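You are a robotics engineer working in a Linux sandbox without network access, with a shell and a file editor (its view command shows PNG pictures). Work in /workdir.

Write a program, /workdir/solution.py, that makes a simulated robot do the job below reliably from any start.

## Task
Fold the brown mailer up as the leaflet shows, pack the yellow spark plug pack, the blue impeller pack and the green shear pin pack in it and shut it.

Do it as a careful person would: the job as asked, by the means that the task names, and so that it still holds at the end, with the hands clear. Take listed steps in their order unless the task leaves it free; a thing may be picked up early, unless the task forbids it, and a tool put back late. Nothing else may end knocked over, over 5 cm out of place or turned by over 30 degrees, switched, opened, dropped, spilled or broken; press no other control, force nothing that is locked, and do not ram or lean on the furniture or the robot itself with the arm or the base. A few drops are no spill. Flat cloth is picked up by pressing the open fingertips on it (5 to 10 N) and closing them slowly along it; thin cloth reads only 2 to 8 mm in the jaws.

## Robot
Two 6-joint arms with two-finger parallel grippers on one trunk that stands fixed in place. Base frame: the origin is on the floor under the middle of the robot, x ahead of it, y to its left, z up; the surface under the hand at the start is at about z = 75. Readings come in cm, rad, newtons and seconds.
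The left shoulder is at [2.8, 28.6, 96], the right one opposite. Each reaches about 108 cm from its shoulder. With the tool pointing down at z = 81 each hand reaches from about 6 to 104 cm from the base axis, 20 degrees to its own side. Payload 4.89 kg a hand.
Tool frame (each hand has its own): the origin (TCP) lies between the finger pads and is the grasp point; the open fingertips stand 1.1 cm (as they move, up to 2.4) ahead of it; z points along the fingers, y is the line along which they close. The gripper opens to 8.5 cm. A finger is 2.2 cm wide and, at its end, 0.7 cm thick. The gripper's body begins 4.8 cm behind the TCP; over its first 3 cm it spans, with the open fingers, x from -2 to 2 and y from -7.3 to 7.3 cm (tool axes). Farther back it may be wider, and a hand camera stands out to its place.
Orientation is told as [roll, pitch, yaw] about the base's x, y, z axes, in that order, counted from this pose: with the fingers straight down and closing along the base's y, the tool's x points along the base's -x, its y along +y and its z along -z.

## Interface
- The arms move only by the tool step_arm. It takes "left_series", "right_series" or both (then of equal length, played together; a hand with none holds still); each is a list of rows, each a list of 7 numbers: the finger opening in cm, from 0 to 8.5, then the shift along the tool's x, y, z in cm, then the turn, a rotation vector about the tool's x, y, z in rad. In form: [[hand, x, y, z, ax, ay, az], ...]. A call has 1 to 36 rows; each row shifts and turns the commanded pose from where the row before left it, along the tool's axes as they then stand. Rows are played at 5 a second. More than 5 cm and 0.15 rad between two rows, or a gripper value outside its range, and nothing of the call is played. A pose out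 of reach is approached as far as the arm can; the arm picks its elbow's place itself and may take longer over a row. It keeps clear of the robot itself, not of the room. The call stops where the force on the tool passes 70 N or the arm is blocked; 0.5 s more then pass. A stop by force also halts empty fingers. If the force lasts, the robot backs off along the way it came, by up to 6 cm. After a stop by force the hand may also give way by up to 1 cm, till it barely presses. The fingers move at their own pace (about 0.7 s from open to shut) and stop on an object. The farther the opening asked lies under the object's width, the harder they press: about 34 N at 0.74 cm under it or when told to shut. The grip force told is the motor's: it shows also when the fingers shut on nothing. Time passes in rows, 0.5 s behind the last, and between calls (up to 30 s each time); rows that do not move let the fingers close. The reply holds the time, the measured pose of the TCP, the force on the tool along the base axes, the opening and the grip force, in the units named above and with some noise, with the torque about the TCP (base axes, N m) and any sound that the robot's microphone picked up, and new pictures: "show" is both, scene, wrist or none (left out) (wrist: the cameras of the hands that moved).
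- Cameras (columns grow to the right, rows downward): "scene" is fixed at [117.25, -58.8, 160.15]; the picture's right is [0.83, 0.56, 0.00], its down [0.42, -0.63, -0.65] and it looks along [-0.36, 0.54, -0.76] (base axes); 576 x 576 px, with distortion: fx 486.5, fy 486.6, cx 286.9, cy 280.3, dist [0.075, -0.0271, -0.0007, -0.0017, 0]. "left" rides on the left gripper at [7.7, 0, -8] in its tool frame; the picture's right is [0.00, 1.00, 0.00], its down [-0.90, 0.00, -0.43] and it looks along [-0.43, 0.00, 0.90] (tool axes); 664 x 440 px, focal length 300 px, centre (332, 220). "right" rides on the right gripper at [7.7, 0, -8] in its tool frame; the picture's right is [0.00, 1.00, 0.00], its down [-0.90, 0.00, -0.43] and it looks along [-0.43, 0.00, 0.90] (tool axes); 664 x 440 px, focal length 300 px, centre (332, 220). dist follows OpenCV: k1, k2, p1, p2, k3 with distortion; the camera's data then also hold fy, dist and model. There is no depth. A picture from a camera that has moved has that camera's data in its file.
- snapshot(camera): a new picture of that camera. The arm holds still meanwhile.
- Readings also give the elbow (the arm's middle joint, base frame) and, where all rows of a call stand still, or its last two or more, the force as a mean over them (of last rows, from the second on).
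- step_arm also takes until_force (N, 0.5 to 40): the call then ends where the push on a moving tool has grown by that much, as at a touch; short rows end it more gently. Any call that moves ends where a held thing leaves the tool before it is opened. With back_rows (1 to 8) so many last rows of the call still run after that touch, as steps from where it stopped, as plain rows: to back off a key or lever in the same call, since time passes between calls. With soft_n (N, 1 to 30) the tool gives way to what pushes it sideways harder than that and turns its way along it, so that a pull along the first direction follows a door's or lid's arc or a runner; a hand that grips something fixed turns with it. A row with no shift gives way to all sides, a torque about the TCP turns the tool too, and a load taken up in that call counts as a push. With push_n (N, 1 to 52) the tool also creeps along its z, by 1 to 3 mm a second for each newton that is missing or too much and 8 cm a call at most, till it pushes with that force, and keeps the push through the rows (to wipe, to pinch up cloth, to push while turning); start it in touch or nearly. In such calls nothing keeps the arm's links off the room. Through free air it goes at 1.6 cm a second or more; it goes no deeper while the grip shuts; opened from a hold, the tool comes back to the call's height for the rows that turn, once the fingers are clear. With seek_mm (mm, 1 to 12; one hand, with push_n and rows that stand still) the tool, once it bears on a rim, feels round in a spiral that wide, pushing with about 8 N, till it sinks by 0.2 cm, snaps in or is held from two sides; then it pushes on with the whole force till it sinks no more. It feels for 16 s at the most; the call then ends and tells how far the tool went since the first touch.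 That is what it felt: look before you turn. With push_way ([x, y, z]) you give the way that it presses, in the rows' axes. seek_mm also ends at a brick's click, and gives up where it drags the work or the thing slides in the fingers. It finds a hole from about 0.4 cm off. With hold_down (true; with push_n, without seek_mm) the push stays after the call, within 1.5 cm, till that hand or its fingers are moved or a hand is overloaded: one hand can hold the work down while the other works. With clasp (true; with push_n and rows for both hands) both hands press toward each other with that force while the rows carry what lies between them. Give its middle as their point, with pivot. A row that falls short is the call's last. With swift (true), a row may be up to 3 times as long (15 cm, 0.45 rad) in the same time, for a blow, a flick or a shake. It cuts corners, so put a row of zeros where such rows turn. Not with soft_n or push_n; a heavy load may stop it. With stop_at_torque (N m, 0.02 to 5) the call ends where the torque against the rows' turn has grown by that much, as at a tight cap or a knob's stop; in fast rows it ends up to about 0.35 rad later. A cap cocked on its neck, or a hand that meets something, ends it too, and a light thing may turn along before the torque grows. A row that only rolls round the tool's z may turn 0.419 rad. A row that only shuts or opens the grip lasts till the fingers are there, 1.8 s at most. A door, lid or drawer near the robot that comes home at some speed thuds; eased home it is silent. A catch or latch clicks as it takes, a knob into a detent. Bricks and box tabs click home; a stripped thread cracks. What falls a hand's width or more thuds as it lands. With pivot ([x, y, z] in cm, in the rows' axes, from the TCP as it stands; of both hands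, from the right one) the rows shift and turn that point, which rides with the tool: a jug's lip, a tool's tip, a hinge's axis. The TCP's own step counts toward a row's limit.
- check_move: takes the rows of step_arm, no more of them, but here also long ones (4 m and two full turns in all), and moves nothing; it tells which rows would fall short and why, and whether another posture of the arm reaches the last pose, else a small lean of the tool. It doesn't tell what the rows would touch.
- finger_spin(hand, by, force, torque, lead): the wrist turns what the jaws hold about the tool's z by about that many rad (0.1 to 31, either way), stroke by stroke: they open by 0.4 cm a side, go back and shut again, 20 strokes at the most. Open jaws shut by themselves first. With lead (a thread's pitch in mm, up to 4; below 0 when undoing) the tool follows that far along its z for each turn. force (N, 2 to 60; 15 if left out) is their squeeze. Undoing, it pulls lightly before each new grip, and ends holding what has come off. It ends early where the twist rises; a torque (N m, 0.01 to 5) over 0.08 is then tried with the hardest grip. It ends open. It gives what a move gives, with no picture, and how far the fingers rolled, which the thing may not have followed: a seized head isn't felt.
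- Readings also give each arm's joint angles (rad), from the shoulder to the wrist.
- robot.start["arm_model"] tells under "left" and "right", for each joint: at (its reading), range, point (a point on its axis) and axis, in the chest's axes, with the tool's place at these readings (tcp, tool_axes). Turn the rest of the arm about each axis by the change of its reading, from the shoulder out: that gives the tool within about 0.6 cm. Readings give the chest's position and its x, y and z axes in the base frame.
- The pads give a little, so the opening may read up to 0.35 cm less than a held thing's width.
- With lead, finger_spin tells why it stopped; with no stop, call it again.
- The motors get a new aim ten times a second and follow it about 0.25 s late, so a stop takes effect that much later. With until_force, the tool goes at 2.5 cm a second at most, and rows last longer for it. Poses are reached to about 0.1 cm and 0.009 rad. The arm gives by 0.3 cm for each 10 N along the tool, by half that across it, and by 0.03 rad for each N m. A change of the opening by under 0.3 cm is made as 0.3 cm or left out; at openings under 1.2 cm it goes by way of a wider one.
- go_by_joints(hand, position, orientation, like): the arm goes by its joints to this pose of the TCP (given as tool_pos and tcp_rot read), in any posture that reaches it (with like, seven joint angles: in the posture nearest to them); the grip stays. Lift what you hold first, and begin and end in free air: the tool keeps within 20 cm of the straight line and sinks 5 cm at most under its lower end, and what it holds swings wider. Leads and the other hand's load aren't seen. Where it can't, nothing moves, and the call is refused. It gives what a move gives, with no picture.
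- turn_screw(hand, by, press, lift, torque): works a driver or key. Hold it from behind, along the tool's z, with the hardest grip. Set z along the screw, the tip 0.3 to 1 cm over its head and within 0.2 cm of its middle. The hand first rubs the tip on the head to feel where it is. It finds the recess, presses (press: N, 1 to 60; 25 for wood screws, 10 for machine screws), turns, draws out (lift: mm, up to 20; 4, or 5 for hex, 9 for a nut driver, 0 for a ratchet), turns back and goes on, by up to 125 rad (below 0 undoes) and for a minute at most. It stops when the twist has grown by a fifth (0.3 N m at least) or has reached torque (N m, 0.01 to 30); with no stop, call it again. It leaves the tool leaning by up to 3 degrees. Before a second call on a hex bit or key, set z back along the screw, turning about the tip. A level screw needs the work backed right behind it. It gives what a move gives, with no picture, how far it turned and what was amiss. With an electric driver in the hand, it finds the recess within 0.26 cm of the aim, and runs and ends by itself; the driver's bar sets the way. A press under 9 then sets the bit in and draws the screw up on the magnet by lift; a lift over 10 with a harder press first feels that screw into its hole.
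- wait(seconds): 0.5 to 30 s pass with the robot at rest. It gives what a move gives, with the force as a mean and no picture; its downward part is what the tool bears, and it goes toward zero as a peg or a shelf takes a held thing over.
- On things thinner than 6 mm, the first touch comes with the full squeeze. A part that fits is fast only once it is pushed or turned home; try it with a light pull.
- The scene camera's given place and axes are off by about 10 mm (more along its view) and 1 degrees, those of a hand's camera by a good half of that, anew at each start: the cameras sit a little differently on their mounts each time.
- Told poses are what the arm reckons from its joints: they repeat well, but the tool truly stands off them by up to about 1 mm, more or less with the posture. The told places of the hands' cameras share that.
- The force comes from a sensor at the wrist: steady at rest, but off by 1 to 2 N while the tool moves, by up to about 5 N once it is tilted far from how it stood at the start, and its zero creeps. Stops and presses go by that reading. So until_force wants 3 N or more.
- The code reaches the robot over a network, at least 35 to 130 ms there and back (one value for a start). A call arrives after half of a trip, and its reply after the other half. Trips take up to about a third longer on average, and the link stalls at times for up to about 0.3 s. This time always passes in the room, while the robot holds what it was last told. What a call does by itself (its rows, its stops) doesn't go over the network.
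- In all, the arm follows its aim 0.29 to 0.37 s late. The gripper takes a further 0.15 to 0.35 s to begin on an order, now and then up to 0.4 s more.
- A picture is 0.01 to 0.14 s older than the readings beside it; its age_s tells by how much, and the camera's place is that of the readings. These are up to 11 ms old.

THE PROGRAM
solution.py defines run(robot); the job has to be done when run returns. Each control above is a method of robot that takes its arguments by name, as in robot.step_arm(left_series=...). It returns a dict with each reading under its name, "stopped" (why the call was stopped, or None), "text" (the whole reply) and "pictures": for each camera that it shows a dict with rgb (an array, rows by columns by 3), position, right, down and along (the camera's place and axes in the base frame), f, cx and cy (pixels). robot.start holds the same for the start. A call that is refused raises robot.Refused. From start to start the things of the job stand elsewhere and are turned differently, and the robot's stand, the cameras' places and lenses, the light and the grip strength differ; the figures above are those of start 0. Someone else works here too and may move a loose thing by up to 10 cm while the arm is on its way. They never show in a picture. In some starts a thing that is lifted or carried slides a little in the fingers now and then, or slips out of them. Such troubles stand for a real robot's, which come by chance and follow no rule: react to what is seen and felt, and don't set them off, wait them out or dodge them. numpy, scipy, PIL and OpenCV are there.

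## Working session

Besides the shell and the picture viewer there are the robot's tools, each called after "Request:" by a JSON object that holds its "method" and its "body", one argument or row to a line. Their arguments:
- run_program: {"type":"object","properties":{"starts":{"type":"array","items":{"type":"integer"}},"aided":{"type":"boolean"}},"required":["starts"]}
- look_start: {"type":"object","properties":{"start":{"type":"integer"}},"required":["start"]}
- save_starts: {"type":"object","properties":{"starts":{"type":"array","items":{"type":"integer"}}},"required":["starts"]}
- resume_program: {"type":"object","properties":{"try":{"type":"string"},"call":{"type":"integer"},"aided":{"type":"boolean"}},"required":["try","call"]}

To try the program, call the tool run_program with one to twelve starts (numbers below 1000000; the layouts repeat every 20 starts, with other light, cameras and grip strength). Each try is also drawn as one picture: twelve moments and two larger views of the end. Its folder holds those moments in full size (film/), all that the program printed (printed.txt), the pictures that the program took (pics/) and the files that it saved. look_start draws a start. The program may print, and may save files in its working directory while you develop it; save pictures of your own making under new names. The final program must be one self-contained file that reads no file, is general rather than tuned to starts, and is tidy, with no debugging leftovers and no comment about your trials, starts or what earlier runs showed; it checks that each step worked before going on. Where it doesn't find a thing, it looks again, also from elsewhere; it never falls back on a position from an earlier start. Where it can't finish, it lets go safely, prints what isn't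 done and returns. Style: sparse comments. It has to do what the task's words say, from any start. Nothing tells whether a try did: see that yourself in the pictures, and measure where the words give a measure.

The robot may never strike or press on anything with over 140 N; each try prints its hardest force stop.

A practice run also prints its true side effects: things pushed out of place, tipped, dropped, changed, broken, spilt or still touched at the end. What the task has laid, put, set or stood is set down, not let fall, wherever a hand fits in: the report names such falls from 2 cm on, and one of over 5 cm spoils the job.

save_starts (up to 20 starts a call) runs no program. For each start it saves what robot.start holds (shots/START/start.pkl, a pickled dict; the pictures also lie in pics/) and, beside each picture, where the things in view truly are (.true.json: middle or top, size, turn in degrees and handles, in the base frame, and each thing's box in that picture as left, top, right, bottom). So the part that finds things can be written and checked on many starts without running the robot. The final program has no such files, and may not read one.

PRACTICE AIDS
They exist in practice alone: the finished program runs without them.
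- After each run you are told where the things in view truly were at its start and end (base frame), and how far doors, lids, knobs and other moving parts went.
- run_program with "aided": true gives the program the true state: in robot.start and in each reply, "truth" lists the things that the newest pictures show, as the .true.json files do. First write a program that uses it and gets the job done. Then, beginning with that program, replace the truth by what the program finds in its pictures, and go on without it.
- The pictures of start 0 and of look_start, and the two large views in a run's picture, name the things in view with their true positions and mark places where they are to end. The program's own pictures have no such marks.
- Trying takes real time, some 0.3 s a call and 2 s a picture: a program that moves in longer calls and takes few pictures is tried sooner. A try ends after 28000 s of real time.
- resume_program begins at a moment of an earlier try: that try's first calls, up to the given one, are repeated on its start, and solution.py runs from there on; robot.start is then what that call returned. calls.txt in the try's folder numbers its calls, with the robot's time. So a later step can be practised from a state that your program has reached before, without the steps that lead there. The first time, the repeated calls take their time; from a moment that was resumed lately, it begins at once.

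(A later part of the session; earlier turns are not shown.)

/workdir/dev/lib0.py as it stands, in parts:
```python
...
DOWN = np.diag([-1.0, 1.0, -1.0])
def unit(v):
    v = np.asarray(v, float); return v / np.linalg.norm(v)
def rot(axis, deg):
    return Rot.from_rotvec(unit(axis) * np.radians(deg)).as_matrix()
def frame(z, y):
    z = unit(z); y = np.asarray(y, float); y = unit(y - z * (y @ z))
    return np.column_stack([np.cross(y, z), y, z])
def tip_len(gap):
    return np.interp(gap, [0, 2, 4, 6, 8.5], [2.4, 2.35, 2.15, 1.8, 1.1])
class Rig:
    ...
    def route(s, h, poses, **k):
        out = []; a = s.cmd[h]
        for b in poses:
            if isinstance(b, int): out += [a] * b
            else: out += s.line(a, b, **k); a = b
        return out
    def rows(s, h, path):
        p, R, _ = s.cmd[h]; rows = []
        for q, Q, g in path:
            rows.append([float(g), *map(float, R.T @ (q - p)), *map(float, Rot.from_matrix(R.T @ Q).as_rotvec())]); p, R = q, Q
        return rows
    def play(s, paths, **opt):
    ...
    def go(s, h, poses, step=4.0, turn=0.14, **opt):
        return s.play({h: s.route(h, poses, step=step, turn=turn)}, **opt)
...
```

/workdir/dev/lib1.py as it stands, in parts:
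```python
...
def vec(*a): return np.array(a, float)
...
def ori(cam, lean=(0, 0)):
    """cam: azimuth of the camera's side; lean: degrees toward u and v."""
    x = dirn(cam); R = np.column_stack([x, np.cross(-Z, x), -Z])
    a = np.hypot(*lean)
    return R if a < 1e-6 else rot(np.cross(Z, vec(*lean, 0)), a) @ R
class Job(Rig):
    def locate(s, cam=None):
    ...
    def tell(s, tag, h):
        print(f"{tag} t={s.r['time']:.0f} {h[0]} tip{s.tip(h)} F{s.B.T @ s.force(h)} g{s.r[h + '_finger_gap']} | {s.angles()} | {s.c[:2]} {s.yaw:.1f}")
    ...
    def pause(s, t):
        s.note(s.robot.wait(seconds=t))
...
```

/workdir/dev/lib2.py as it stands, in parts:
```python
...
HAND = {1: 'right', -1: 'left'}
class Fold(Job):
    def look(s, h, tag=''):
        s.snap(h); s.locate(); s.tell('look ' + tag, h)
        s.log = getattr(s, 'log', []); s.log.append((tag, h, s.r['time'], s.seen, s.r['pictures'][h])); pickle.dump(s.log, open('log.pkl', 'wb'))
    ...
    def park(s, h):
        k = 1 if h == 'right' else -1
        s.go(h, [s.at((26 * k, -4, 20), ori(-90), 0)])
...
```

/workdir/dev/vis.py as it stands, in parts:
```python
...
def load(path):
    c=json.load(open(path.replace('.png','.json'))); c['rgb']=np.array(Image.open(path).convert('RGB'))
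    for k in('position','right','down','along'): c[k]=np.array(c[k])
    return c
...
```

```bash
cd /workdir
python3 - <<'EOF'
import json,glob
for n in (2,3,0):
    for f in sorted(glob.glob(f'/workdir/shots/{n}/pics/*scene*.true.json')):
        t=json.load(open(f)); t=t['things'] if isinstance(t,dict) else t
        for x in t:
            if 'pack' in x['name'] or 'board' in x['name'] or 'inside' in x['name']: print(n,x)
EOF
cat dev/vis.py; cat dev/top.py; ls v | tail -30
```

```text
2 {'name': 'yellow spark plug pack', 'centre': [59.5, -17.5, 77.1], 'size': [9.0, 2.6, 2.4], 'yaw': -91.0, 'tilt': 0, 'foot_top_z': [75.9, 78.3], 'box': [298, 222, 318, 250]}
2 {'name': 'brown mailer inside', 'top': [46.6, 17.8, 75.3], 'size': [16.2, 9.6], 'yaw': -74.0}
2 {'name': 'blue impeller pack', 'centre': [52.5, -17.4, 77.2], 'size': [5.6, 5.4, 2.6], 'yaw': -91.0, 'tilt': 0, 'foot_top_z': [75.9, 78.5], 'box': [323, 228, 352, 251]}
2 {'name': 'green shear pin pack', 'centre': [44.5, -17.2, 76.9], 'size': [7.0, 4.2, 2.0], 'yaw': -91.0, 'tilt': 0, 'foot_top_z': [75.9, 77.9], 'box': [360, 233, 383, 258]}
2 {'name': 'spares board', 'centre': [51.0, -17.3, 75.4], 'size': [15.0, 26.0, 0.9], 'yaw': -91.0, 'tilt': 0, 'foot_top_z': [75.0, 75.9], 'box': [282, 223, 403, 274]}
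3 {'name': 'yellow spark plug pack', 'centre': [45.0, -23.7, 77.1], 'size': [9.0, 2.6, 2.4], 'yaw': 94.0, 'tilt': 0, 'foot_top_z': [75.9, 78.3], 'box': [398, 210, 419, 238]}
3 {'name': 'brown mailer inside', 'top': [53.3, 18.7, 75.3], 'size': [16.2, 9.6], 'yaw': -90.0}
3 {'name': 'blue impeller pack', 'centre': [51.9, -23.2, 77.2], 'size': [5.6, 5.4, 2.6], 'yaw': 94.0, 'tilt': 0, 'foot_top_z': [75.9, 78.5], 'box': [367, 206, 395, 230]}
3 {'name': 'green shear pin pack', 'centre': [59.9, -22.6, 76.9], 'size': [7.0, 4.2, 2.0], 'yaw': 94.0, 'tilt': 0, 'foot_top_z': [75.9, 77.9], 'box': [338, 202, 362, 224]}
3 {'name': 'spares board', 'centre': [53.4, -23.1, 75.4], 'size': [15.0, 26.0, 0.9], 'yaw': 94.0, 'tilt': 0, 'foot_top_z': [75.0, 75.9], 'box': [316, 198, 433, 249]}
0 {'name': 'yellow spark plug pack', 'centre': [76.0, 14.5, 77.1], 'size': [9.0, 2.6, 2.4], 'yaw': 88.0, 'tilt': 0, 'foot_top_z': [75.9, 78.3], 'box': [296, 233, 326, 265]}
0 {'name': 'brown mailer inside', 'top': [89.1, -18.2, 75.3], 'size': [16.2, 9.6], 'yaw': 90.0}
0 {'name': 'blue impeller pack', 'centre': [83.0, 14.3, 77.2], 'size': [5.6, 5.4, 2.6], 'yaw': 88.0, 'tilt': 0, 'foot_top_z': [75.9, 78.5], 'box': [318, 246, 352, 277]}
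0 {'name': 'green shear pin pack', 'centre': [91.0, 14.0, 76.9], 'size': [7.0, 4.2, 2.0], 'yaw': 88.0, 'tilt': 0, 'foot_top_z': [75.9, 77.9], 'box': [348, 262, 380, 294]}
import json, numpy as np, cv2
from PIL import Image
def load(path):
    c=json.load(open(path.replace('.png','.json'))); c['rgb']=np.array(Image.open(path).convert('RGB'))
    for k in('position','right','down','along'): c[k]=np.array(c[k])
    return c
def project(c,P):
    d=P-c['position']; z=d@c['along']; x=(d@c['right'])/z; y=(d@c['down'])/z
    if c.get('dist') is not None:
        k1,k2,p1,p2,k3=c['dist']; r2=x*x+y*y; s=1+k1*r2+k2*r2*r2+k3*r2**3
        x,y=x*s+2*p1*x*y+p2*(r2+2*x*x),y*s+p1*(r2+2*y*y)+2*p2*x*y
    return np.stack([c['cx']+c['f']*x,c['cy']+c.get('fy',c['f'])*y],-1)
def rect(c,centre,yaw,u0,u1,v0,v1,ppc,z=75.3):
    a=np.radians(yaw); U=np.array([np.cos(a),np.sin(a),0]); V=np.array([-np.sin(a),np.cos(a),0])
    u,v=np.meshgrid(np.arange(u0,u1,1/ppc),np.arange(v1,v0,-1/ppc))
    P=np.array([centre[0],centre[1],z])+u[...,None]*U+v[...,None]*V
    q=project(c,P).astype(np.float32)
    im=cv2.remap(c['rgb'],q[...,0]-0.5,q[...,1]-0.5,cv2.INTER_CUBIC)
    return im
def grid(im,u0,u1,v0,v1,ppc,step=2):
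    im=im.copy()
    for u in range(int(np.ceil(u0/step))*step,int(u1)+1,step):
        for v in range(int(np.ceil(v0/step))*step,int(v1)+1,step):
            cv2.drawMarker(im,(int((u-u0)*ppc),int((v1-v)*ppc)),(255,0,0),cv2.MARKER_CROSS,5,1)
        cv2.putText(im,str(u),(int((u-u0)*ppc)-8,12),0,0.4,(255,255,0),1)
    for v in range(int(np.ceil(v0/step))*step,int(v1)+1,step):
        cv2.putText(im,str(v),(0,int((v1-v)*ppc)+4),0,0.4,(255,255,0),1)
    return im
def sheet(paths,out,cols=3,scale=1.0):
    ims=[Image.open(p).convert('RGB') for p in paths]
    w=max(i.width for i in ims); h=max(i.height for i in ims)
    S=Image.new('RGB',(w*cols,h*((len(ims)+cols-1)//cols)))
    from PIL import ImageDraw
    for k,i in enumerate(ims):
        ImageDraw.Draw(i).text((4,4),paths[k].split('/')[-1],fill=(255,255,0)); S.paste(i,((k%cols)*w,(k//cols)*h))
    if scale!=1: S=S.resize((int(S.width*scale),int(S.height*scale)),Image.LANCZOS)
    S.save(out)
import sys; sys.path.insert(0,'dev')
from vis import *
ims=[]
for s in range(20):
    c=load(f'shots/{s}/pics/000_scene.png')
    x,y=np.meshgrid(np.arange(130,10,-.5),np.arange(100,-90,-.5),indexing='ij')
    P=np.stack([x,y,np.full_like(x,75)],-1)
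    q=project(c,P).astype(np.float32)
    im=cv2.remap(c['rgb'],q[...,0],q[...,1],cv2.INTER_LINEAR)
    for X in (30,40,100): cv2.line(im,(0,int((130-X)*2)),(380,int((130-X)*2)),(255,0,0),1)
    for Y in (-50,0,50): cv2.line(im,(int((100-Y)*2),0),(int((100-Y)*2),240),(255,255,0),1)
    cv2.putText(im,str(s),(4,16),0,.6,(0,255,0),2); ims.append(im)
Image.fromarray(np.vstack([np.hstack(ims[i:i+4]) for i in range(0,20,4)])).save('v/top.png')
a.png
b.png
leaf.png
s.png
s0.png
scenes0.png
scenes1.png
top.png
```

```bash
cd /workdir; cat > dev/lib3.py <<'EOF'
PACKS = {'green shear pin pack': (7.0, 4.2, 2.0), 'yellow spark plug pack': (9.0, 2.6, 2.4), 'blue impeller pack': (5.6, 5.4, 2.6)}
HINGE = vec(0, 6.15, 6.45)
class Pack(Fold):
    def pack(s, name, u, edge=None):
        h = 'right'; length, width, height = PACKS[name]; t = s.truth[name]
        az = (t['yaw'] % 180); R = ori(az); c = vec(*t['centre']) - Z * (height / 2 - 0.7)
        p = c + Z * tip_len(width); wide = width + 2
        s.go(h, [(p + Z * 12, R, wide), (p + Z * 2, R, wide), (p, R, wide), 1]); s.go(h, [(p, R, width - 0.8)]); s.tell('picked', h)
        Q = ori(-90); g = width - 0.8
        def at(u, v, z): return (*s.at((u, v, z), Q, width)[:2], g)
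        s.go(h, [(p + Z * 3, R, g), (p + Z * 11, R, g), at(22, -2, 12), at(u, 0.35, 12), 1, at(u, 0.35, 2), 1], show='wrist'); s.tell('over', h)
        s.go(h, [at(u, 0.35, 0.6)], step=0.25, until_force=4); s.tell('down', h)
        p, _, _ = s.cmd[h]; R = s.B @ Q; g = width + 0.7
        s.go(h, [(p, R, g)])
        if edge:
            k = np.sign(edge); a = u - k * (width / 2 + 1.5)
            s.go(h, [(p + Z * 3, R, g), 1, s.at((a, 0.35, 4.2), Q), 3, s.at((a, 0.35, 1), Q), 1, s.at((edge - k * (width + 0.7), 0.35, 1), Q), 2], step=1.5); s.tell('pushed', h)
            s.go(h, [s.at((edge - k * (width + 1.3), 0.35, 1), Q), s.at((edge - k * (width + 1.3), 0, 12), Q), s.at((22, -2, 14), Q)], show='wrist')
        else:
            s.go(h, [(p + Z * 12, R, g)], show='wrist')
        s.locate(); s.tell('packed', h); print({n: s.B.T @ (vec(*s.truth[n]['centre']) - s.c) for n in PACKS})
    def wings(s):
        def at(k, L, t, gap, back=0):
            T = rot(U, L); W = rot(Z, -k * t)
            point = HINGE + T @ (vec(9.2 * k, 0, 7.7 + back) + W @ U * k * 3.3)
            return (*s.at(point, T @ W @ ori(90 - 90 * k))[:2], gap)
        def both(keys, **opt):
            s.play({HAND[k]: s.route(HAND[k], [q if isinstance(q, int) else at(k, *q) for q in keys]) for k in (1, -1)}, **opt)
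        for k in (1, -1):
            s.go(HAND[k], [s.at((k * 16, -4, 22), ori(90 - 90 * k), 4)])
        both([(0, 0, 4, 8), 1, (0, 0, 4), 1])
        both([(0, 0, 0)], show='both'); s.tell('wings', 'left'); s.tell('wings', 'right')
        both([(0, t, 0) for t in range(8, 97, 8)], show='both'); s.tell('bent', 'left'); s.tell('bent', 'right')
        both([(L, 96, 0) for L in range(6, 55, 6)] + [3], show='both'); s.tell('in', 'left'); s.tell('in', 'right')
        both([(54, 92, 2)]); both([(54, 92, 2, 14)], show='both'); s.tell('off', 'left')
        s.play({HAND[k]: s.route(HAND[k], [s.at((k * 24, -6, 24), ori(-90), 0)]) for k in (1, -1)}, show='both'); s.locate(); s.tell('away', 'right')
    def flap(s):
        h = 'right'; L = s.truth['lid']['now']
        def at(L, t, u, gap):
            T = rot(U, L); F = rot(U, L + t)
            return (*s.at(HINGE + T @ Z * 12 + F @ Z * 3.2 + U * u, F @ np.column_stack([Z, V, -U]))[:2], gap)
        s.go(h, [at(L, 0, 18, 3.5), at(L, 0, 11, 3.5), at(L, 0, 6.3, 3.5), 1], show='both'); s.tell('at flap', h)
        s.go(h, [at(L, 0, 6.3, 0)])
        s.go(h, [at(L, t, 6.3, 0) for t in np.linspace(8, 95, 12)] + [15], show='both'); s.tell('flap bent', h)
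        s.go(h, [at(L, t, 6.3, 0) for t in np.linspace(87, 60, 4)]); s.go(h, [at(L, 60, 6.3, 2.5)])
        s.go(h, [at(L, 60, 16, 2.5), s.at((16, -4, 24), ori(0), 6)], show='both'); s.locate(); s.tell('flap off', h)
    def tuck(s):
        h = 'right'; L0 = s.truth['lid']['now']
        def at(L, t, lift=0.0):
            T = rot(U, L); F = rot(U, L + t)
            a = HINGE + T @ vec(0, 0.15, 9); b = HINGE + T @ Z * 12 + F @ vec(0, 0.15, 3.8)
            y = unit(b - a); R = frame(np.cross(y, U) * -1 if np.cross(y, U)[2] > 0 else np.cross(y, U), y)
            if R[0, 0] < 0: R = R @ np.diag([-1.0, -1, 1])
            return s.at((a + b) / 2 - R[:, 2] * lift, R, np.linalg.norm(b - a))
        s.go(h, [at(L0, 50, 6), at(L0, 50, 1.5), at(L0, 55)] + [at(L, t) for L, t in np.linspace((L0, 55), (58, 108), 8)[1:]] + [2], show='both'); s.tell('straddled', h)
        s.go(h, [at(L, 108) for L in (61, 64, 67, 70)] + [1], show='both'); s.tell('entered', h)
        def push(L, tilt):
            R = ori(0, (0, -tilt)); return s.at(HINGE + rot(U, L) @ vec(0, 0.15, 9), R, 5, V)
        s.go(h, [push(70, 30), push(72, 15), push(76, 5), push(82, 0), push(88, 0), push(91, 0), 2], show='both'); s.tell('shut', h)
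        s.pause(3)
        s.go(h, [s.at((0, -4, 20), ori(0), 5)], show='both'); s.locate(); s.tell('off', h)
        s.pause(10); s.look(h, 'end')
EOF
cat > dev/e20.py <<'EOF'
def run(robot):
    g = Pack(robot); g.c = vec(46.13, 19.97, 75); g.yaw = -89.6; g.B = rot(Z, g.yaw)
    for n, c in zip(PACKS, ([44.5, -17.2, 76.9], [59.5, -17.5, 77.1], [52.5, -17.4, 77.2])): g.truth[n] = dict(centre=c, yaw=-91)
    try:
        g.park('left')
        g.pack('green shear pin pack', -3.0, -7.8); g.pack('yellow spark plug pack', 3.8, 7.8); g.pack('blue impeller pack', 0.8)
        g.wings()
    except SystemError as e: print('failed', e)
EOF
cat dev/lib0.py dev/lib1.py dev/lib2.py dev/lib3.py dev/e20.py > solution.py
python3 - <<'EOF'
import sys; sys.path.insert(0,'/workdir')
import solution as S, numpy as np
print(S.rot(S.U,30)@S.Z, S.rot(S.Z,-90)@S.U, np.linalg.det(np.column_stack([S.Z,S.V,-S.U])), S.ori(0,(0,-30)))
EOF
```

```text
[ 0.   -0.5   0.87] [ 0. -1.  0.] 1.0 [[ 1.    0.    0.  ]
 [ 0.   -0.87  0.5 ]
 [ 0.   -0.5  -0.87]]
```

Request:
{"method": "resume_program", "body": {
  "try": "runs/037_start2",
  "call": 98,
  "aided": true
}}

```text
start 2: the program ran to its end; ended at 338 s after 32 calls; force stops 0; side effects: spares right dust is still touched; picture: runs/038_start2/film.png
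truly, at the start (base frame, cm): brown mailer middle [46.3, 17.7, 75.1], turned -74.0 degrees; yellow spark plug pack middle [59.5, -17.5, 77.1], turned -91.0 degrees; brown mailer inside top [46.6, 17.8, 75.3], turned -74.0 degrees; blue impeller pack middle [52.5, -17.4, 77.2], turned -91.0 degrees; green shear pin pack middle [44.5, -17.2, 76.9], turned -91.0 degrees; brown mailer lid middle [64.0, 22.9, 75.1], turned to -0.0 degrees (shut 90.0, open 0.0); brown mailer tuck flap middle [72.4, 25.4, 75.1], turned to -0.0 degrees (shut 90.0, open 0.0); spares board middle [51.0, -17.3, 75.4], turned -91.0 degrees; mailer leaflet middle [91.1, 19.5, 88.3], turned -93.0 degrees; brown mailer right lid wing middle [67.3, 11.9, 75.1], turned to 0.0 degrees (shut 90.0, open 0.0); brown mailer left lid wing middle [60.8, 34.0, 75.1], turned to 0.0 degrees (shut 90.0, open 0.0); brown mailer back wall middle [55.2, 20.3, 75.1], turned to -0.0 degrees (shut 90.0, open 0.0); used spark plug middle [62.4, -49.5, 79.4], turned 180.0 degrees; used spark plug middle [66.0, -49.5, 79.4], turned 180.0 degrees; brown mailer right back ear middle [58.6, 8.1, 75.1], turned to 0.0 degrees (shut 90.0, open 0.0); brown mailer left back ear middle [51.5, 32.5, 75.1], turned to 0.0 degrees (shut 90.0, open 0.0)
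truly, at the end (base frame, cm): brown mailer middle [48.0, 3.4, 80.9], turned -169.0 degrees; yellow spark plug pack middle [43.0, 1.1, 84.0], turned -101.0 degrees; brown mailer inside top [48.2, 3.0, 81.0], turned -169.0 degrees; blue impeller pack middle [47.8, 5.4, 82.5], turned -70.0 degrees; green shear pin pack middle [44.6, -17.1, 76.9], turned -90.0 degrees; brown mailer right lid wing middle [42.3, -4.1, 95.9], turned to 11.1 degrees (shut 90.0, open 0.0); brown mailer right back ear middle [40.1, -1.8, 86.9], turned to 85.6 degrees (shut 90.0, open 0.0); brown mailer tuck flap middle [55.9, -2.1, 100.4], turned to -0.1 degrees (shut 90.0, open 0.0); brown mailer lid middle [53.1, -2.5, 92.1], turned to 3.6 degrees (shut 90.0, open 0.0); brown mailer right front ear middle [39.1, 5.1, 87.3], turned to 87.4 degrees (shut 90.0, open 0.0); brown mailer right wall top middle [32.3, 0.4, 86.4], turned to 0.5 degrees (shut 90.0, open 0.0); brown mailer right outer wall middle [35.5, 1.0, 85.3], turned to 0.6 degrees (shut 90.0, open 0.0); brown mailer right inner wall middle [29.1, -0.2, 87.6], turned to 0.7 degrees (shut 90.0, open 0.0); brown mailer back wall middle [50.1, -2.7, 83.5], turned to 89.1 degrees (shut 90.0, open 0.0); brown mailer front wall middle [48.0, 9.6, 84.2], turned to 88.0 degrees (shut 90.0, open 0.0); brown mailer left lid wing middle [63.0, 1.0, 88.7], turned to 40.9 degrees (shut 90.0, open 0.0)
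truly, parts that move: brown mailer lid turns from 90 (shut) to 0 (open) degrees: -0 at the start, -1.4 to 39.1 on the way, 3.6 at the end; brown mailer tuck flap turns from 90 (shut) to 0 (open) degrees: -0 at the start, -0.1 to -0 on the way, -0.1 at the end; brown mailer right lid wing turns from 90 (shut) to 0 (open) degrees: 0 at the start, -0.3 to 95.9 on the way, 11.1 at the end; brown mailer left lid wing turns from 90 (shut) to 0 (open) degrees: 0 at the start, -0.1 to 96.9 on the way, 40.9 at the end; brown mailer back wall turns from 90 (shut) to 0 (open) degrees: -0 at the start, -0 to 90.4 on the way, 89.1 at the end; brown mailer right back ear turns from 90 (shut) to 0 (open) degrees: 0 at the start, 0 to 95.6 on the way, 85.6 at the end; brown mailer left back ear turns from 90 (shut) to 0 (open) degrees: 0 at the start, 0 to 90 on the way, 89.5 at the end; brown mailer left inner wall turns from 90 (shut) to 0 (open) degrees: 5.2 at the start, 5.2 to 108.8 on the way, 97.3 at the end
-90.0
packed t=316 r tip[ 0.78  0.27 13.61] F[-0.2  0.3 -0.3] g6.11 | backwall=90 frontwall=88 Linnerwall=97 Llidwing=1 Louterwall=90 Lwalltop=82 lid=-1 Rbackear=86 Rfrontear=88 Rlidwing=1 | [45.95 20.07] -90.0
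{'green shear pin pack': array([37.17, -1.35,  1.9 ]), 'yellow spark plug pack': array([ 6.47, -1.35,  1.5 ]), 'blue impeller pack': array([0.77, 0.35, 1.6 ])}
wings t=326 l tip[-12.48   6.11  14.04] F[0.7 0.7 0.9] g0.28 | backwall=90 Lbackear=90 Linnerwall=97 Louterwall=90 Lwalltop=82 Rbackear=86 Rfrontear=88 | [45.95 20.07] -90.0
wings t=326 r tip[12.5   6.11 14.2 ] F[-0.1  0.3  0.4] g0.28 | backwall=90 Lbackear=90 Linnerwall=97 Louterwall=90 Lwalltop=82 Rbackear=86 Rfrontear=88 | [45.95 20.07] -90.0
bent t=329 l tip[-8.9   2.79 14.03] F[-1.8  0.4 -0.2] g0.28 | Lbackear=90 Lfrontear=90 Linnerwall=97 Llidwing=96 Louterwall=90 Lwalltop=82 Rbackear=86 Rfrontear=88 Rlidwing=96 | [45.95 20.07] -90.0
bent t=329 r tip[ 8.89  2.83 14.2 ] F[ 1.8  0.2 -0.4] g0.28 | Lbackear=90 Lfrontear=90 Linnerwall=97 Llidwing=96 Louterwall=90 Lwalltop=82 Rbackear=86 Rfrontear=88 Rlidwing=96 | [45.95 20.07] -90.0
  text: ["left hand out of reach, approached as far as the arm can: row 7 (row 7: the arm would meet the robot's body; short by 0.9 cm and 0.087 rad)"]
in t=331 l tip[-8.85 -1.13 10.59] F[-1.7 -0.6 -1.1] g0.31 | frontwall=88 Lfrontear=90 Linnerwall=97 Llidwing=97 Louterwall=90 Lwalltop=82 lid=39 Rbackear=86 Rfrontear=88 Rlidwing=95 | [45.95 20.07] -90.0
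in t=331 r tip[ 8.92 -1.39 10.29] F[-2.5 -0.3  5.7] g0.28 | frontwall=88 Lfrontear=90 Linnerwall=97 Llidwing=97 Louterwall=90 Lwalltop=82 lid=39 Rbackear=86 Rfrontear=88 Rlidwing=95 | [45.95 20.07] -90.0
  text: ["left hand out of reach, approached as far as the arm can: row 1 (row 1: the arm would meet the robot's body; short by 0.2 cm and 0.07 rad)"]
  text: ["left hand out of reach, approached as far as the arm can: row 1 (row 1: the arm would meet the robot's body; short by 3.5 cm and 0.0 rad)"]
off t=334 l tip[-8.9  -1.16 10.59] F[-2.8 -0.7 -1.3] g2.01 | frontwall=88 Lfrontear=90 Linnerwall=97 Llidwing=82 Louterwall=90 Lwalltop=82 lid=18 Rbackear=86 Rfrontear=88 Rlidwing=81 | [45.95 20.07] -90.0
  stopped: stopped in row 5 (left hand): the held thing left the tool; the commanded pose is now the measured one
away t=338 r tip[ 9.43  5.79 24.01] F[-0.66 -0.28 -1.7 ] g0.31 | backwall=89 frontwall=88 Llidwing=41 lid=4 Rbackear=86 Rfrontear=87 Rinnerwall=1 Rlidwing=11 Routerwall=1 Rwalltop=0 | [48.14  3.47] -169.4
```

```bash
cd /workdir; cat runs/038_start2/printed.txt | cut -c1-300 | head -30; tail -42 runs/038_start2/calls.txt | tr '\n' ';'
```

```text
picked t=260 r tip[37.19 -1.76  1.6 ] F[-0.9   0.21  0.1 ] g4.19 | Lbackear=90 Lfrontear=90 Linnerwall=97 Llidwing=1 Louterwall=90 Lwalltop=82 Rfrontear=88 Rinnerwall=1 Rwalltop=1 | [46.13 19.97] -89.6
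  stopped: stopped in row 5 (right hand): the held thing left the tool; the commanded pose is now the measured one
over t=267 r tip[-2.98  0.38  1.85] F[ 0.3  0.6 -0.2] g3.41 | backwall=90 frontwall=90 Lbackear=90 Lfrontear=90 Linnerwall=97 Llidwing=1 Louterwall=90 Lwalltop=82 lid=1 Rbackear=86 Rfrontear=88 | [46.13 19.97] -89.6
  text: ['the right forearm leant on something, up to 10 N']
down t=268 r tip[-2.96  0.38  0.5 ] F[-0.1  0.2  0. ] g3.41 | backwall=90 frontwall=90 Lbackear=90 Lfrontear=90 Linnerwall=97 Llidwing=1 Louterwall=90 Lwalltop=82 Rbackear=86 Rfrontear=88 | [46.13 19.97] -89.6
pushed t=274 r tip[-2.91  0.33  0.99] F[ 0.1  0.7 -0.3] g0.0 | backwall=90 frontwall=90 Lbackear=90 Lfrontear=90 Linnerwall=97 Llidwing=1 Louterwall=90 Lwalltop=82 Rbackear=86 Rfrontear=88 | [46.13 19.97] -89.6
packed t=277 r tip[22.13 -2.35 14.05] F[-0.2  0.4 -0.3] g0.0 | Llidwing=1 Lwalltop=82 Rbackear=86 Rfrontear=88 Rinnerwall=1 Rlidwing=1 Rwalltop=1 | [46.4  20.11] -89.4
{'green shear pin pack': array([37.19, -2.17,  1.9 ]), 'yellow spark plug pack': array([37.74, 12.72,  2.1 ]), 'blue impeller pack': array([37.57,  5.73,  2.2 ])}
picked t=284 r tip[37.74 12.71  1.58] F[0.2 0.2 0.1] g2.6 | Lbackear=90 Linnerwall=97 Llidwing=1 Louterwall=90 Lwalltop=82 Rinnerwall=1 Rlidwing=1 Rwalltop=1 | [46.4  20.11] -89.4
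over t=289 r tip[3.84 0.35 1.98] F[-0.4  0.2 -0.4] g2.6 | backwall=90 frontwall=88 Lbackear=90 Linnerwall=97 Lwalltop=82 lid=-1 Rbackear=86 Rfrontear=88 Rlidwing=1 Rwalltop=1 | [46.4  20.11] -89.4
down t=291 r tip[3.83 0.36 1.69] F[-0.3  0.   0.4] g2.6 | backwall=90 frontwall=88 Lbackear=90 Linnerwall=97 Lwalltop=82 lid=-1 Rbackear=86 Rfrontear=88 Rlidwing=1 Rwalltop=1 | [46.4  20.11] -89.4
pushed t=296 r tip[4.49 0.3  1.02] F[-0.69  0.81 -0.1 ] g0.0 | backwall=90 frontwall=88 Lbackear=90 Linnerwall=97 Lwalltop=82 lid=-1 Rbackear=86 Rfrontear=88 Rlidwing=1 Rwalltop=1 | [46.4  20.11] -89.4
packed t=299 r tip[21.88 -1.41 14.02] F[-0.5  0.3 -0.1] g0.0 | Llidwing=1 Lwalltop=82 lid=-1 Rbackear=86 Rfrontear=88 Rinnerwall=1 Rlidwing=1 Rwalltop=1 | [45.95 20.07] -90.0
{'green shear pin pack': array([37.17, -1.35,  1.9 ]), 'yellow spark plug pack': array([ 6.47, -1.35,  1.5 ]), 'blue impeller pack': array([37.47,  6.55,  2.2 ])}
picked t=305 r tip[37.44  6.55  1.64] F[-0.7  0.1  0.3] g5.33 | Lbackear=90 Linnerwall=97 Llidwing=1 Louterwall=90 Lwalltop=82 Rbackear=86 Rinnerwall=1 Rlidwing=1 Rwalltop=1 | [45.95 20.07] -90.0
over t=311 r tip[0.76 0.33 1.95] F[-0.3 -0.1  0.1] g5.33 | backwall=90 frontwall=88 Lbackear=90 Linnerwall=97 Louterwall=90 Lwalltop=82 lid=-1 Rbackear=86 Rfrontear=88 Rlidwing=1 | [45.95 20.07] -90.0
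down t=313 r tip[0.76 0.34 1.48] F[ 0.  -0.1  1.3] g5.33 | backwall=90 frontwall=88 Lbackear=90 Linnerwall=97 Louterwall=90 Lwalltop=82 lid=-1 Rbackear=86 Rfrontear=88 Rlidwing=1 | [45.95 20.07] -90.0
packed t=316 r tip[ 0.78  0.27 13.61] F[-0.2  0.3 -0.3] g6.11 | backwall=90 frontwall=88 Linnerwall=97 Llidwing=1 Louterwall=90 Lwalltop=82 lid=-1 Rbackear=86 Rfrontear=88 Rlidwing=1 | [45.95 20.07] -90.0
{'green shear pin pack': array([37.17, -1.35,  1.9 ]), 'yellow spark plug pack': array([ 6.47, -1.35,  1.5 ]), 'blue impeller pack': array([0.77, 0.35, 1.6 ])}
wings t=326 l tip[-12.48   6.11  14.04] F[0.7 0.7 0.9] g0.28 | backwall=90 Lbackear=90 Linnerwall=97 Louterwall=90 Lwalltop=82 Rbackear=86 Rfrontear=88 | [45.95 20.07] -90.0
wings t=326 r tip[12.5   6.11 14.2 ] F[-0.1  0.3  0.4] g0.28 | backwall=90 Lbackear=90 Linnerwall=97 Louterwall=90 Lwalltop=82 Rbackear=86 Rfrontear=88 | [45.95 20.07] -90.0
bent t=329 l tip[-8.9   2.79 14.03] F[-1.8  0.4 -0.2] g0.28 | Lbackear=90 Lfrontear=90 Linnerwall=97 Llidwing=96 Louterwall=90 Lwalltop=82 Rbackear=86 Rfrontear=88 Rlidwing=96 | [45.95 20.07] -90.0
bent t=329 r tip[ 8.89  2.83 14.2 ] F[ 1.8  0.2 -0.4] g0.28 | Lbackear=90 Lfrontear=90 Linnerwall=97 Llidwing=96 Louterwall=90 Lwalltop=82 Rbackear=86 Rfrontear=88 Rlidwing=96 | [45.95 20.07] -90.0
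  text: ["left hand out of reach, approached as far as the arm can: row 7 (row 7: the arm would meet the robot's body; short by 0.9 cm and 0.087 rad)"]
in t=331 l tip[-8.85 -1.13 10.59] F[-1.7 -0.6 -1.1] g0.31 | frontwall=88 Lfrontear=90 Linnerwall=97 Llidwing=97 Louterwall=90 Lwalltop=82 lid=39 Rbackear=86 Rfrontear=88 Rlidwing=95 | [45.95 20.07] -90.0
in t=331 r tip[ 8.92 -1.39 10.29] F[-2.5 -0.3  5.7] g0.28 | frontwall=88 Lfrontear=90 Linnerwall=97 Llidwing=97 Louterwall=90 Lwalltop=82 lid=39 Rbackear=86 Rfrontear=88 Rlidwing=95 | [45.95 20.07] -90.0
  text: ["left hand out of reach, approached as far as the arm can: row 1 (row 1: the arm would meet the robot's body; short by 0.2 cm and 0.07 rad)"]
  text: ["left hand out of reach, approached as far as the arm can: row 1 (row 1: the arm would meet the robot's body; short by 3.5 cm and 0.0 rad)"]
off t=334 l tip[-8.9  -1.16 10.59] F[-2.8 -0.7 -1.3] g2.01 | frontwall=88 Lfrontear=90 Linnerwall=97 Llidwing=82 Louterwall=90 Lwalltop=82 lid=18 Rbackear=86 Rfrontear=88 Rlidwing=81 | [45.95 20.07] -90.0
  stopped: stopped in row 5 (left hand): the held thing left the tool; the commanded pose is now the measured one
89 238.3 s step_arm;90 239.7 s step_arm;91 241.2 s step_arm;92 242.6 s step_arm;93 246.7 s step_arm;94 246.8 s snapshot;95 248.8 s step_arm;96 249.9 s step_arm;97 253.1 s step_arm;98 253.2 s snapshot;99 254.5 s step_arm;100 257.5 s step_arm;101 259.6 s step_arm;102 261.2 s step_arm;103 266.6 s step_arm;104 268.5 s step_arm;105 269.9 s step_arm;106 274.2 s step_arm;107 277.3 s step_arm;108 281.4 s step_arm;109 283.5 s step_arm;110 289.2 s step_arm;111 290.6 s step_arm;112 292.1 s step_arm;113 296.3 s step_arm;114 298.8 s step_arm;115 303.0 s step_arm;116 305.3 s step_arm;117 311.2 s step_arm;118 312.7 s step_arm;119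 314.3 s step_arm;120 315.6 s step_arm;121 318.8 s step_arm;122 321.9 s step_arm;123 324.1 s step_arm;124 325.6 s step_arm;125 328.8 s step_arm;126 331.0 s step_arm;127 332.8 s step_arm;128 333.7 s step_arm;129 335.5 s step_arm;130 337.6 s step_arm;
```

```bash
cd /workdir
cat > dev/e21.py <<'EOF'
def run(robot):
    s = Pack(robot); s.yaw = -90; s.B = rot(Z, -90); s.c = vec(46, 20, 75)
    s.play({'left': s.route('left', [(vec(50, 45, 105), DOWN, 4)]), 'right': s.route('right', [(vec(50, -20, 105), DOWN, 4)])})
    def chk(tag, paths):
        r = robot.check_move(**{h + '_series': s.rows(h, v) for h, v in paths.items()})
        t = [l for l in r['text'].split('\n') if not l.startswith(('time', 'left_', 'right_', 'chest'))]
        print(tag, ' '.join(t)[:260])
    def w(k, L, t, gap, back=0):
        T = rot(U, L); W = rot(Z, -k * t)
        point = HINGE + T @ (vec(9.2 * k, 0, 7.7 + back) + W @ U * k * 3.3)
        return (*s.at(point, T @ W @ ori(90 - 90 * k))[:2], gap)
    def f(k, L, t, u, sgn):
        T = rot(U, L); F = rot(U, L + t)
        return (*s.at(HINGE + T @ Z * 12 + F @ Z * 3.2 + U * u * k, F @ np.column_stack([Z * sgn, V * k * sgn, -U * k]))[:2], 2)
    for x in (52, 58, 64):
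        for y in (8, 20, 36):
            s.c = vec(x, y, 75)
            chk(f'wings {x} {y}', {HAND[k]: [w(k, 0, 0, 4, 8), w(k, 0, 0, 4), w(k, 0, 96, 4), w(k, 30, 96, 4), w(k, 45, 96, 4), w(k, 58, 96, 4), w(k, 58, 96, 4, 6), w(k, 58, 96, 4, 12)] for k in (1, -1)})
            for sgn in (1, -1):
                chk(f'  flap {sgn}', {'right': [s.at((24, -6, 24), ori(-90)), f(1, 45, 0, 18, sgn), f(1, 45, 0, 6, sgn), f(1, 45, 50, 6, sgn), f(1, 45, 95, 6, sgn)]})
EOF
cat dev/lib0.py dev/lib1.py dev/lib2.py dev/lib3.py dev/e21.py > solution.py; ls runs/038_start2/pics | head -30; ls runs/038_start2/film
```

```text
137_left.json
137_left.png
141_right.json
141_right.png
142_right.json
142_right.png
147_right.json
147_right.png
151_right.json
151_right.png
156_right.json
156_right.png
159_right.json
159_right.png
163_right.json
163_right.png
167_left.json
167_left.png
167_right.json
167_right.png
167_scene.json
167_scene.png
168_left.json
168_left.png
168_right.json
168_right.png
168_scene.json
168_scene.png
169_left.json
169_left.png
00_193s.png
01_204s.png
02_227s.png
03_240s.png
04_267s.png
05_281s.png
06_313s.png
07_326s.png
08_331s.png
09_334s.png
10_338s.png
11_338s.png
```

Request:
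{"method": "resume_program", "body": {
  "try": "runs/037_start2",
  "call": 98
}}

```text
start 2: the program ran to its end; ended at 260 s after 28 calls; force stops 0; side effects: none; picture: runs/039_start2/film.png
truly, at the start (base frame, cm): brown mailer middle [46.3, 17.7, 75.1], turned -74.0 degrees; yellow spark plug pack middle [59.5, -17.5, 77.1], turned -91.0 degrees; brown mailer inside top [46.6, 17.8, 75.3], turned -74.0 degrees; blue impeller pack middle [52.5, -17.4, 77.2], turned -91.0 degrees; green shear pin pack middle [44.5, -17.2, 76.9], turned -91.0 degrees; brown mailer lid middle [64.0, 22.9, 75.1], turned to -0.0 degrees (shut 90.0, open 0.0); brown mailer tuck flap middle [72.4, 25.4, 75.1], turned to -0.0 degrees (shut 90.0, open 0.0); spares board middle [51.0, -17.3, 75.4], turned -91.0 degrees; mailer leaflet middle [91.1, 19.5, 88.3], turned -93.0 degrees; brown mailer right lid wing middle [67.3, 11.9, 75.1], turned to 0.0 degrees (shut 90.0, open 0.0); brown mailer left lid wing middle [60.8, 34.0, 75.1], turned to 0.0 degrees (shut 90.0, open 0.0); brown mailer back wall middle [55.2, 20.3, 75.1], turned to -0.0 degrees (shut 90.0, open 0.0); used spark plug middle [62.4, -49.5, 79.4], turned 180.0 degrees; used spark plug middle [66.0, -49.5, 79.4], turned 180.0 degrees; brown mailer right back ear middle [58.6, 8.1, 75.1], turned to 0.0 degrees (shut 90.0, open 0.0); brown mailer left back ear middle [51.5, 32.5, 75.1], turned to 0.0 degrees (shut 90.0, open 0.0)
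truly, at the end (base frame, cm): brown mailer middle [46.2, 19.5, 75.1], turned -90.0 degrees; yellow spark plug pack middle [59.5, -17.5, 77.1], turned -91.0 degrees; brown mailer inside top [46.6, 19.5, 75.3], turned -90.0 degrees; blue impeller pack middle [52.5, -17.4, 77.2], turned -91.0 degrees; green shear pin pack middle [44.5, -17.2, 76.9], turned -91.0 degrees; brown mailer left lid wing middle [52.2, 31.0, 87.5], turned to 1.0 degrees (shut 90.0, open 0.0); brown mailer tuck flap middle [52.1, 19.5, 96.2], turned to -0.1 degrees (shut 90.0, open 0.0); brown mailer left wall top middle [46.2, 29.5, 81.5], turned to 81.9 degrees (shut 90.0, open 0.0); spares board middle [51.0, -17.3, 75.4], turned -91.0 degrees; brown mailer left outer wall middle [46.2, 29.8, 78.3], turned to 89.6 degrees (shut 90.0, open 0.0); brown mailer lid middle [52.2, 19.5, 87.4], turned to 0.6 degrees (shut 90.0, open 0.0); brown mailer left inner wall middle [46.2, 29.1, 78.4], turned to 97.4 degrees (shut 90.0, open 0.0); brown mailer right lid wing middle [52.2, 7.9, 87.5], turned to 1.3 degrees (shut 90.0, open 0.0); brown mailer right inner wall middle [46.2, -0.9, 75.3], turned to 0.8 degrees (shut 90.0, open 0.0); brown mailer back wall middle [52.3, 19.5, 78.3], turned to 90.4 degrees (shut 90.0, open 0.0); brown mailer right wall top middle [46.2, 2.5, 75.2], turned to 0.7 degrees (shut 90.0, open 0.0)
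truly, parts that move: brown mailer lid turns from 90 (shut) to 0 (open) degrees: -0 at the start, -0 to 0.6 on the way, 0.6 at the end; brown mailer tuck flap turns from 90 (shut) to 0 (open) degrees: -0 at the start, -0.1 to -0 on the way, -0.1 at the end; brown mailer right lid wing turns from 90 (shut) to 0 (open) degrees: 0 at the start, 0 to 1.3 on the way, 1.3 at the end; brown mailer left lid wing turns from 90 (shut) to 0 (open) degrees: 0 at the start, 0 to 1 on the way, 1 at the end; brown mailer back wall turns from 90 (shut) to 0 (open) degrees: -0 at the start, -0 to 90.4 on the way, 90.4 at the end; brown mailer right back ear turns from 90 (shut) to 0 (open) degrees: 0 at the start, 0 to 86.2 on the way, 86.2 at the end; brown mailer left back ear turns from 90 (shut) to 0 (open) degrees: 0 at the start, 0 to 0 on the way, 0 at the end; brown mailer right front ear turns from 90 (shut) to 0 (open) degrees: 88 at the start, 88 to 88 on the way, 88 at the end
wings 52 8 every row is in reach
  flap 1 every row is in reach
  flap -1 right hand would fall short: row 2, 3, 4, 5 (row 2: joint 6 at its end (1 is at the shoulder); short by 0.7 cm and 0.192 rad; another posture of the arm reaches the last pose)
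wings 52 20 left hand would fall short: row 7, 8 (row 7: the arm would meet the robot's body; short by 5.7 cm and 0.0 rad; no clear posture reaches the last pose from here; it does with the tool turned by [-0.105, 0.157, -0.175] rad about the base axes)
  flap 1 every row is in reach
  flap -1 every row is in reach
wings 52 36 left hand would fall short: row 5, 6, 7, 8 (row 5: the arm would meet the robot's body; short by 0.3 cm and 0.035 rad; no clear posture reaches the last pose from here; it does with the tool turned by [-0.209, 0.332, -0.349] rad about the base axes) right hand
  flap 1 every row is in reach
  flap -1 every row is in reach
wings 58 8 every row is in reach
  flap 1 every row is in reach
  flap -1 right hand would fall short: row 2, 3, 4, 5 (row 2: joint 6 at its end (1 is at the shoulder); short by 0.6 cm and 0.175 rad; another posture of the arm reaches the last pose)
wings 58 20 left hand would fall short: row 8 (row 8: the arm would meet the robot's body; short by 3.2 cm and 0.0 rad; another posture of the arm reaches the last pose)
  flap 1 every row is in reach
  flap -1 every row is in reach
wings 58 36 left hand would fall short: row 7, 8 (row 7: the arm would meet the other arm; short by 4.0 cm and 0.0 rad; another posture of the arm reaches the last pose) right hand would fall short: row 7 (row 7: the arm would meet the other arm; short by 2.1 cm and 0.0 r
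  flap 1 every row is in reach
  flap -1 every row is in reach
wings 64 8 every row is in reach
  flap 1 every row is in reach
  flap -1 right hand would fall short: row 2, 3, 4, 5 (row 2: joint 6 at its end (1 is at the shoulder); short by 0.5 cm and 0.157 rad; another posture of the arm reaches the last pose)
wings 64 20 every row is in reach
  flap 1 every row is in reach
  flap -1 every row is in reach
wings 64 36 left hand would fall short: row 8 (row 8: the arm would meet the robot's body; short by 1.8 cm and 0.0 rad; no clear posture reaches the last pose from here; it does with the tool turned by [-0.105, 0.157, -0.175] rad about the base axes) right hand would fall
  flap 1 every row is in reach
  flap -1 every row is in reach
```

```bash
cd /workdir; cat runs/039_start2/printed.txt | cut -c1-300
```

```text
wings 52 8 every row is in reach
  flap 1 every row is in reach
  flap -1 right hand would fall short: row 2, 3, 4, 5 (row 2: joint 6 at its end (1 is at the shoulder); short by 0.7 cm and 0.192 rad; another posture of the arm reaches the last pose)
wings 52 20 left hand would fall short: row 7, 8 (row 7: the arm would meet the robot's body; short by 5.7 cm and 0.0 rad; no clear posture reaches the last pose from here; it does with the tool turned by [-0.105, 0.157, -0.175] rad about the base axes)
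  flap 1 every row is in reach
  flap -1 every row is in reach
wings 52 36 left hand would fall short: row 5, 6, 7, 8 (row 5: the arm would meet the robot's body; short by 0.3 cm and 0.035 rad; no clear posture reaches the last pose from here; it does with the tool turned by [-0.209, 0.332, -0.349] rad about the base axes) right hand
  flap 1 every row is in reach
  flap -1 every row is in reach
wings 58 8 every row is in reach
  flap 1 every row is in reach
  flap -1 right hand would fall short: row 2, 3, 4, 5 (row 2: joint 6 at its end (1 is at the shoulder); short by 0.6 cm and 0.175 rad; another posture of the arm reaches the last pose)
wings 58 20 left hand would fall short: row 8 (row 8: the arm would meet the robot's body; short by 3.2 cm and 0.0 rad; another posture of the arm reaches the last pose)
  flap 1 every row is in reach
  flap -1 every row is in reach
wings 58 36 left hand would fall short: row 7, 8 (row 7: the arm would meet the other arm; short by 4.0 cm and 0.0 rad; another posture of the arm reaches the last pose) right hand would fall short: row 7 (row 7: the arm would meet the other arm; short by 2.1 cm and 0.0 r
  flap 1 every row is in reach
  flap -1 every row is in reach
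wings 64 8 every row is in reach
  flap 1 every row is in reach
  flap -1 right hand would fall short: row 2, 3, 4, 5 (row 2: joint 6 at its end (1 is at the shoulder); short by 0.5 cm and 0.157 rad; another posture of the arm reaches the last pose)
wings 64 20 every row is in reach
  flap 1 every row is in reach
  flap -1 every row is in reach
wings 64 36 left hand would fall short: row 8 (row 8: the arm would meet the robot's body; short by 1.8 cm and 0.0 rad; no clear posture reaches the last pose from here; it does with the tool turned by [-0.105, 0.157, -0.175] rad about the base axes) right hand would fall
  flap 1 every row is in reach
  flap -1 every row is in reach
```

View /workdir/runs/038_start2/film.png

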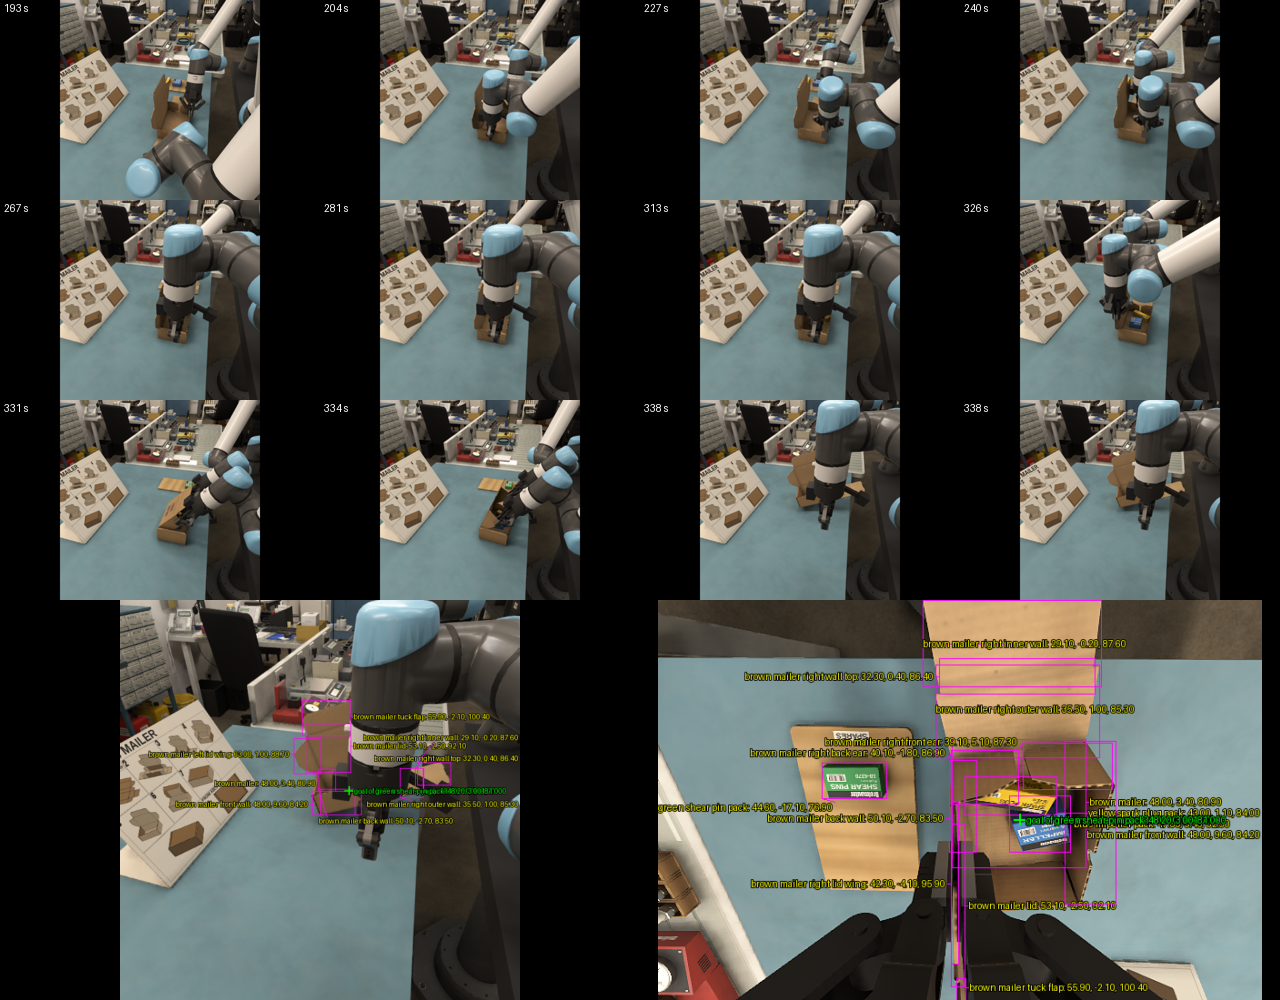

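```bash
cd /workdir; python3 - <<'EOF'
import json,glob
for n in range(20):
    T={}
    for f in sorted(glob.glob(f'/workdir/shots/{n}/pics/*.true.json')):
        t=json.load(open(f)); t=t['things'] if isinstance(t,dict) else t
        for x in t: T.setdefault(x['name'],x)
    def s(k): 
        x=T.get(k); return f"({x['centre'][0]:5.1f},{x['centre'][1]:6.1f},{x['yaw']:5.0f})" if x else '-'
    print(n,'M',s('brown mailer'),'B',s('spares board'),'L',s('mailer leaflet'), T.get('mailer leaflet',{}).get('size'), [ (k[:12],round(v['centre'][0]),round(v['centre'][1])) for k,v in T.items() if 'mailer' not in k and 'pack' not in k and 'board' not in k and 'centre' in v][:3])
EOF
```

```text
0 M ( 89.5, -18.2,   90) B - L ( 45.4, -19.7,   86) [42.0, 19.3, 26.5] []
1 M ( 53.2,   9.5, -122) B ( 49.3, -24.1,  -91) L - None [('used spark p', 66, -54), ('spark plug b', 62, -54)]
2 M ( 46.3,  17.7,  -74) B ( 51.0, -17.3,  -91) L ( 91.1,  19.5,  -93) [42.0, 19.3, 26.5] [('used spark p', 62, -50)]
3 M ( 52.9,  18.7,  -90) B ( 53.4, -23.1,   94) L - None []
4 M ( 47.2,  10.4, -117) B ( 50.6, -21.7,  -90) L - None [('used spark p', 62, -54), ('spark plug b', 62, -54)]
5 M ( 53.8,   8.4,  -66) B ( 59.9, -24.1,  -91) L - None [('used spark p', 72, -54), ('spark plug b', 72, -54)]
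6 M ( 57.8,  31.9,  -64) B ( 57.9,  -0.5,   81) L - None []
7 M ( 47.7,  26.1,  -92) B ( 45.8,  -8.1,  -86) L ( 89.5,  31.8,  -89) [42.0, 19.3, 26.5] []
8 M ( 52.8,  30.9, -103) B ( 56.5,  -8.4,  -90) L - None []
9 M ( 45.9,  22.9,  -77) B ( 48.4, -10.6,   88) L ( 89.6,  26.5,  -91) [42.0, 19.3, 26.5] []
10 M ( 51.6,  18.5,  -94) B ( 57.7, -22.5,  -89) L - None [('used spark p', 67, -54), ('spark plug b', 67, -54)]
11 M ( 50.6,  16.4, -108) B ( 53.8, -23.6,   89) L - None []
12 M ( 51.5,  23.4,  -44) B ( 44.7, -10.1,   95) L - None [('used spark p', 62, -50)]
13 M ( 52.8,  14.6,  -63) B ( 62.7, -16.9,  -89) L - None [('used spark p', 72, -50), ('spark plug b', 72, -50)]
14 M ( 53.4,  14.7,  -69) B ( 59.9, -24.3, -112) L - None []
15 M ( 51.5,   4.6, -127) B ( 49.9, -29.9,  -91) L ( 91.4,  12.4,  -90) [42.0, 19.3, 26.5] []
16 M ( 53.3,  10.0,  -65) B ( 56.5, -23.8,  -89) L - None []
17 M ( 54.2,   7.0,  -53) B ( 60.0, -22.6,   81) L - None [('used spark p', 67, -54)]
18 M ( 48.0,  20.0, -105) B ( 50.2, -14.2,  -69) L - None [('used spark p', 67, -44), ('spark plug b', 67, -44)]
19 M ( 46.5,  17.9,  -52) B ( 54.6, -17.1,   57) L - None []
```

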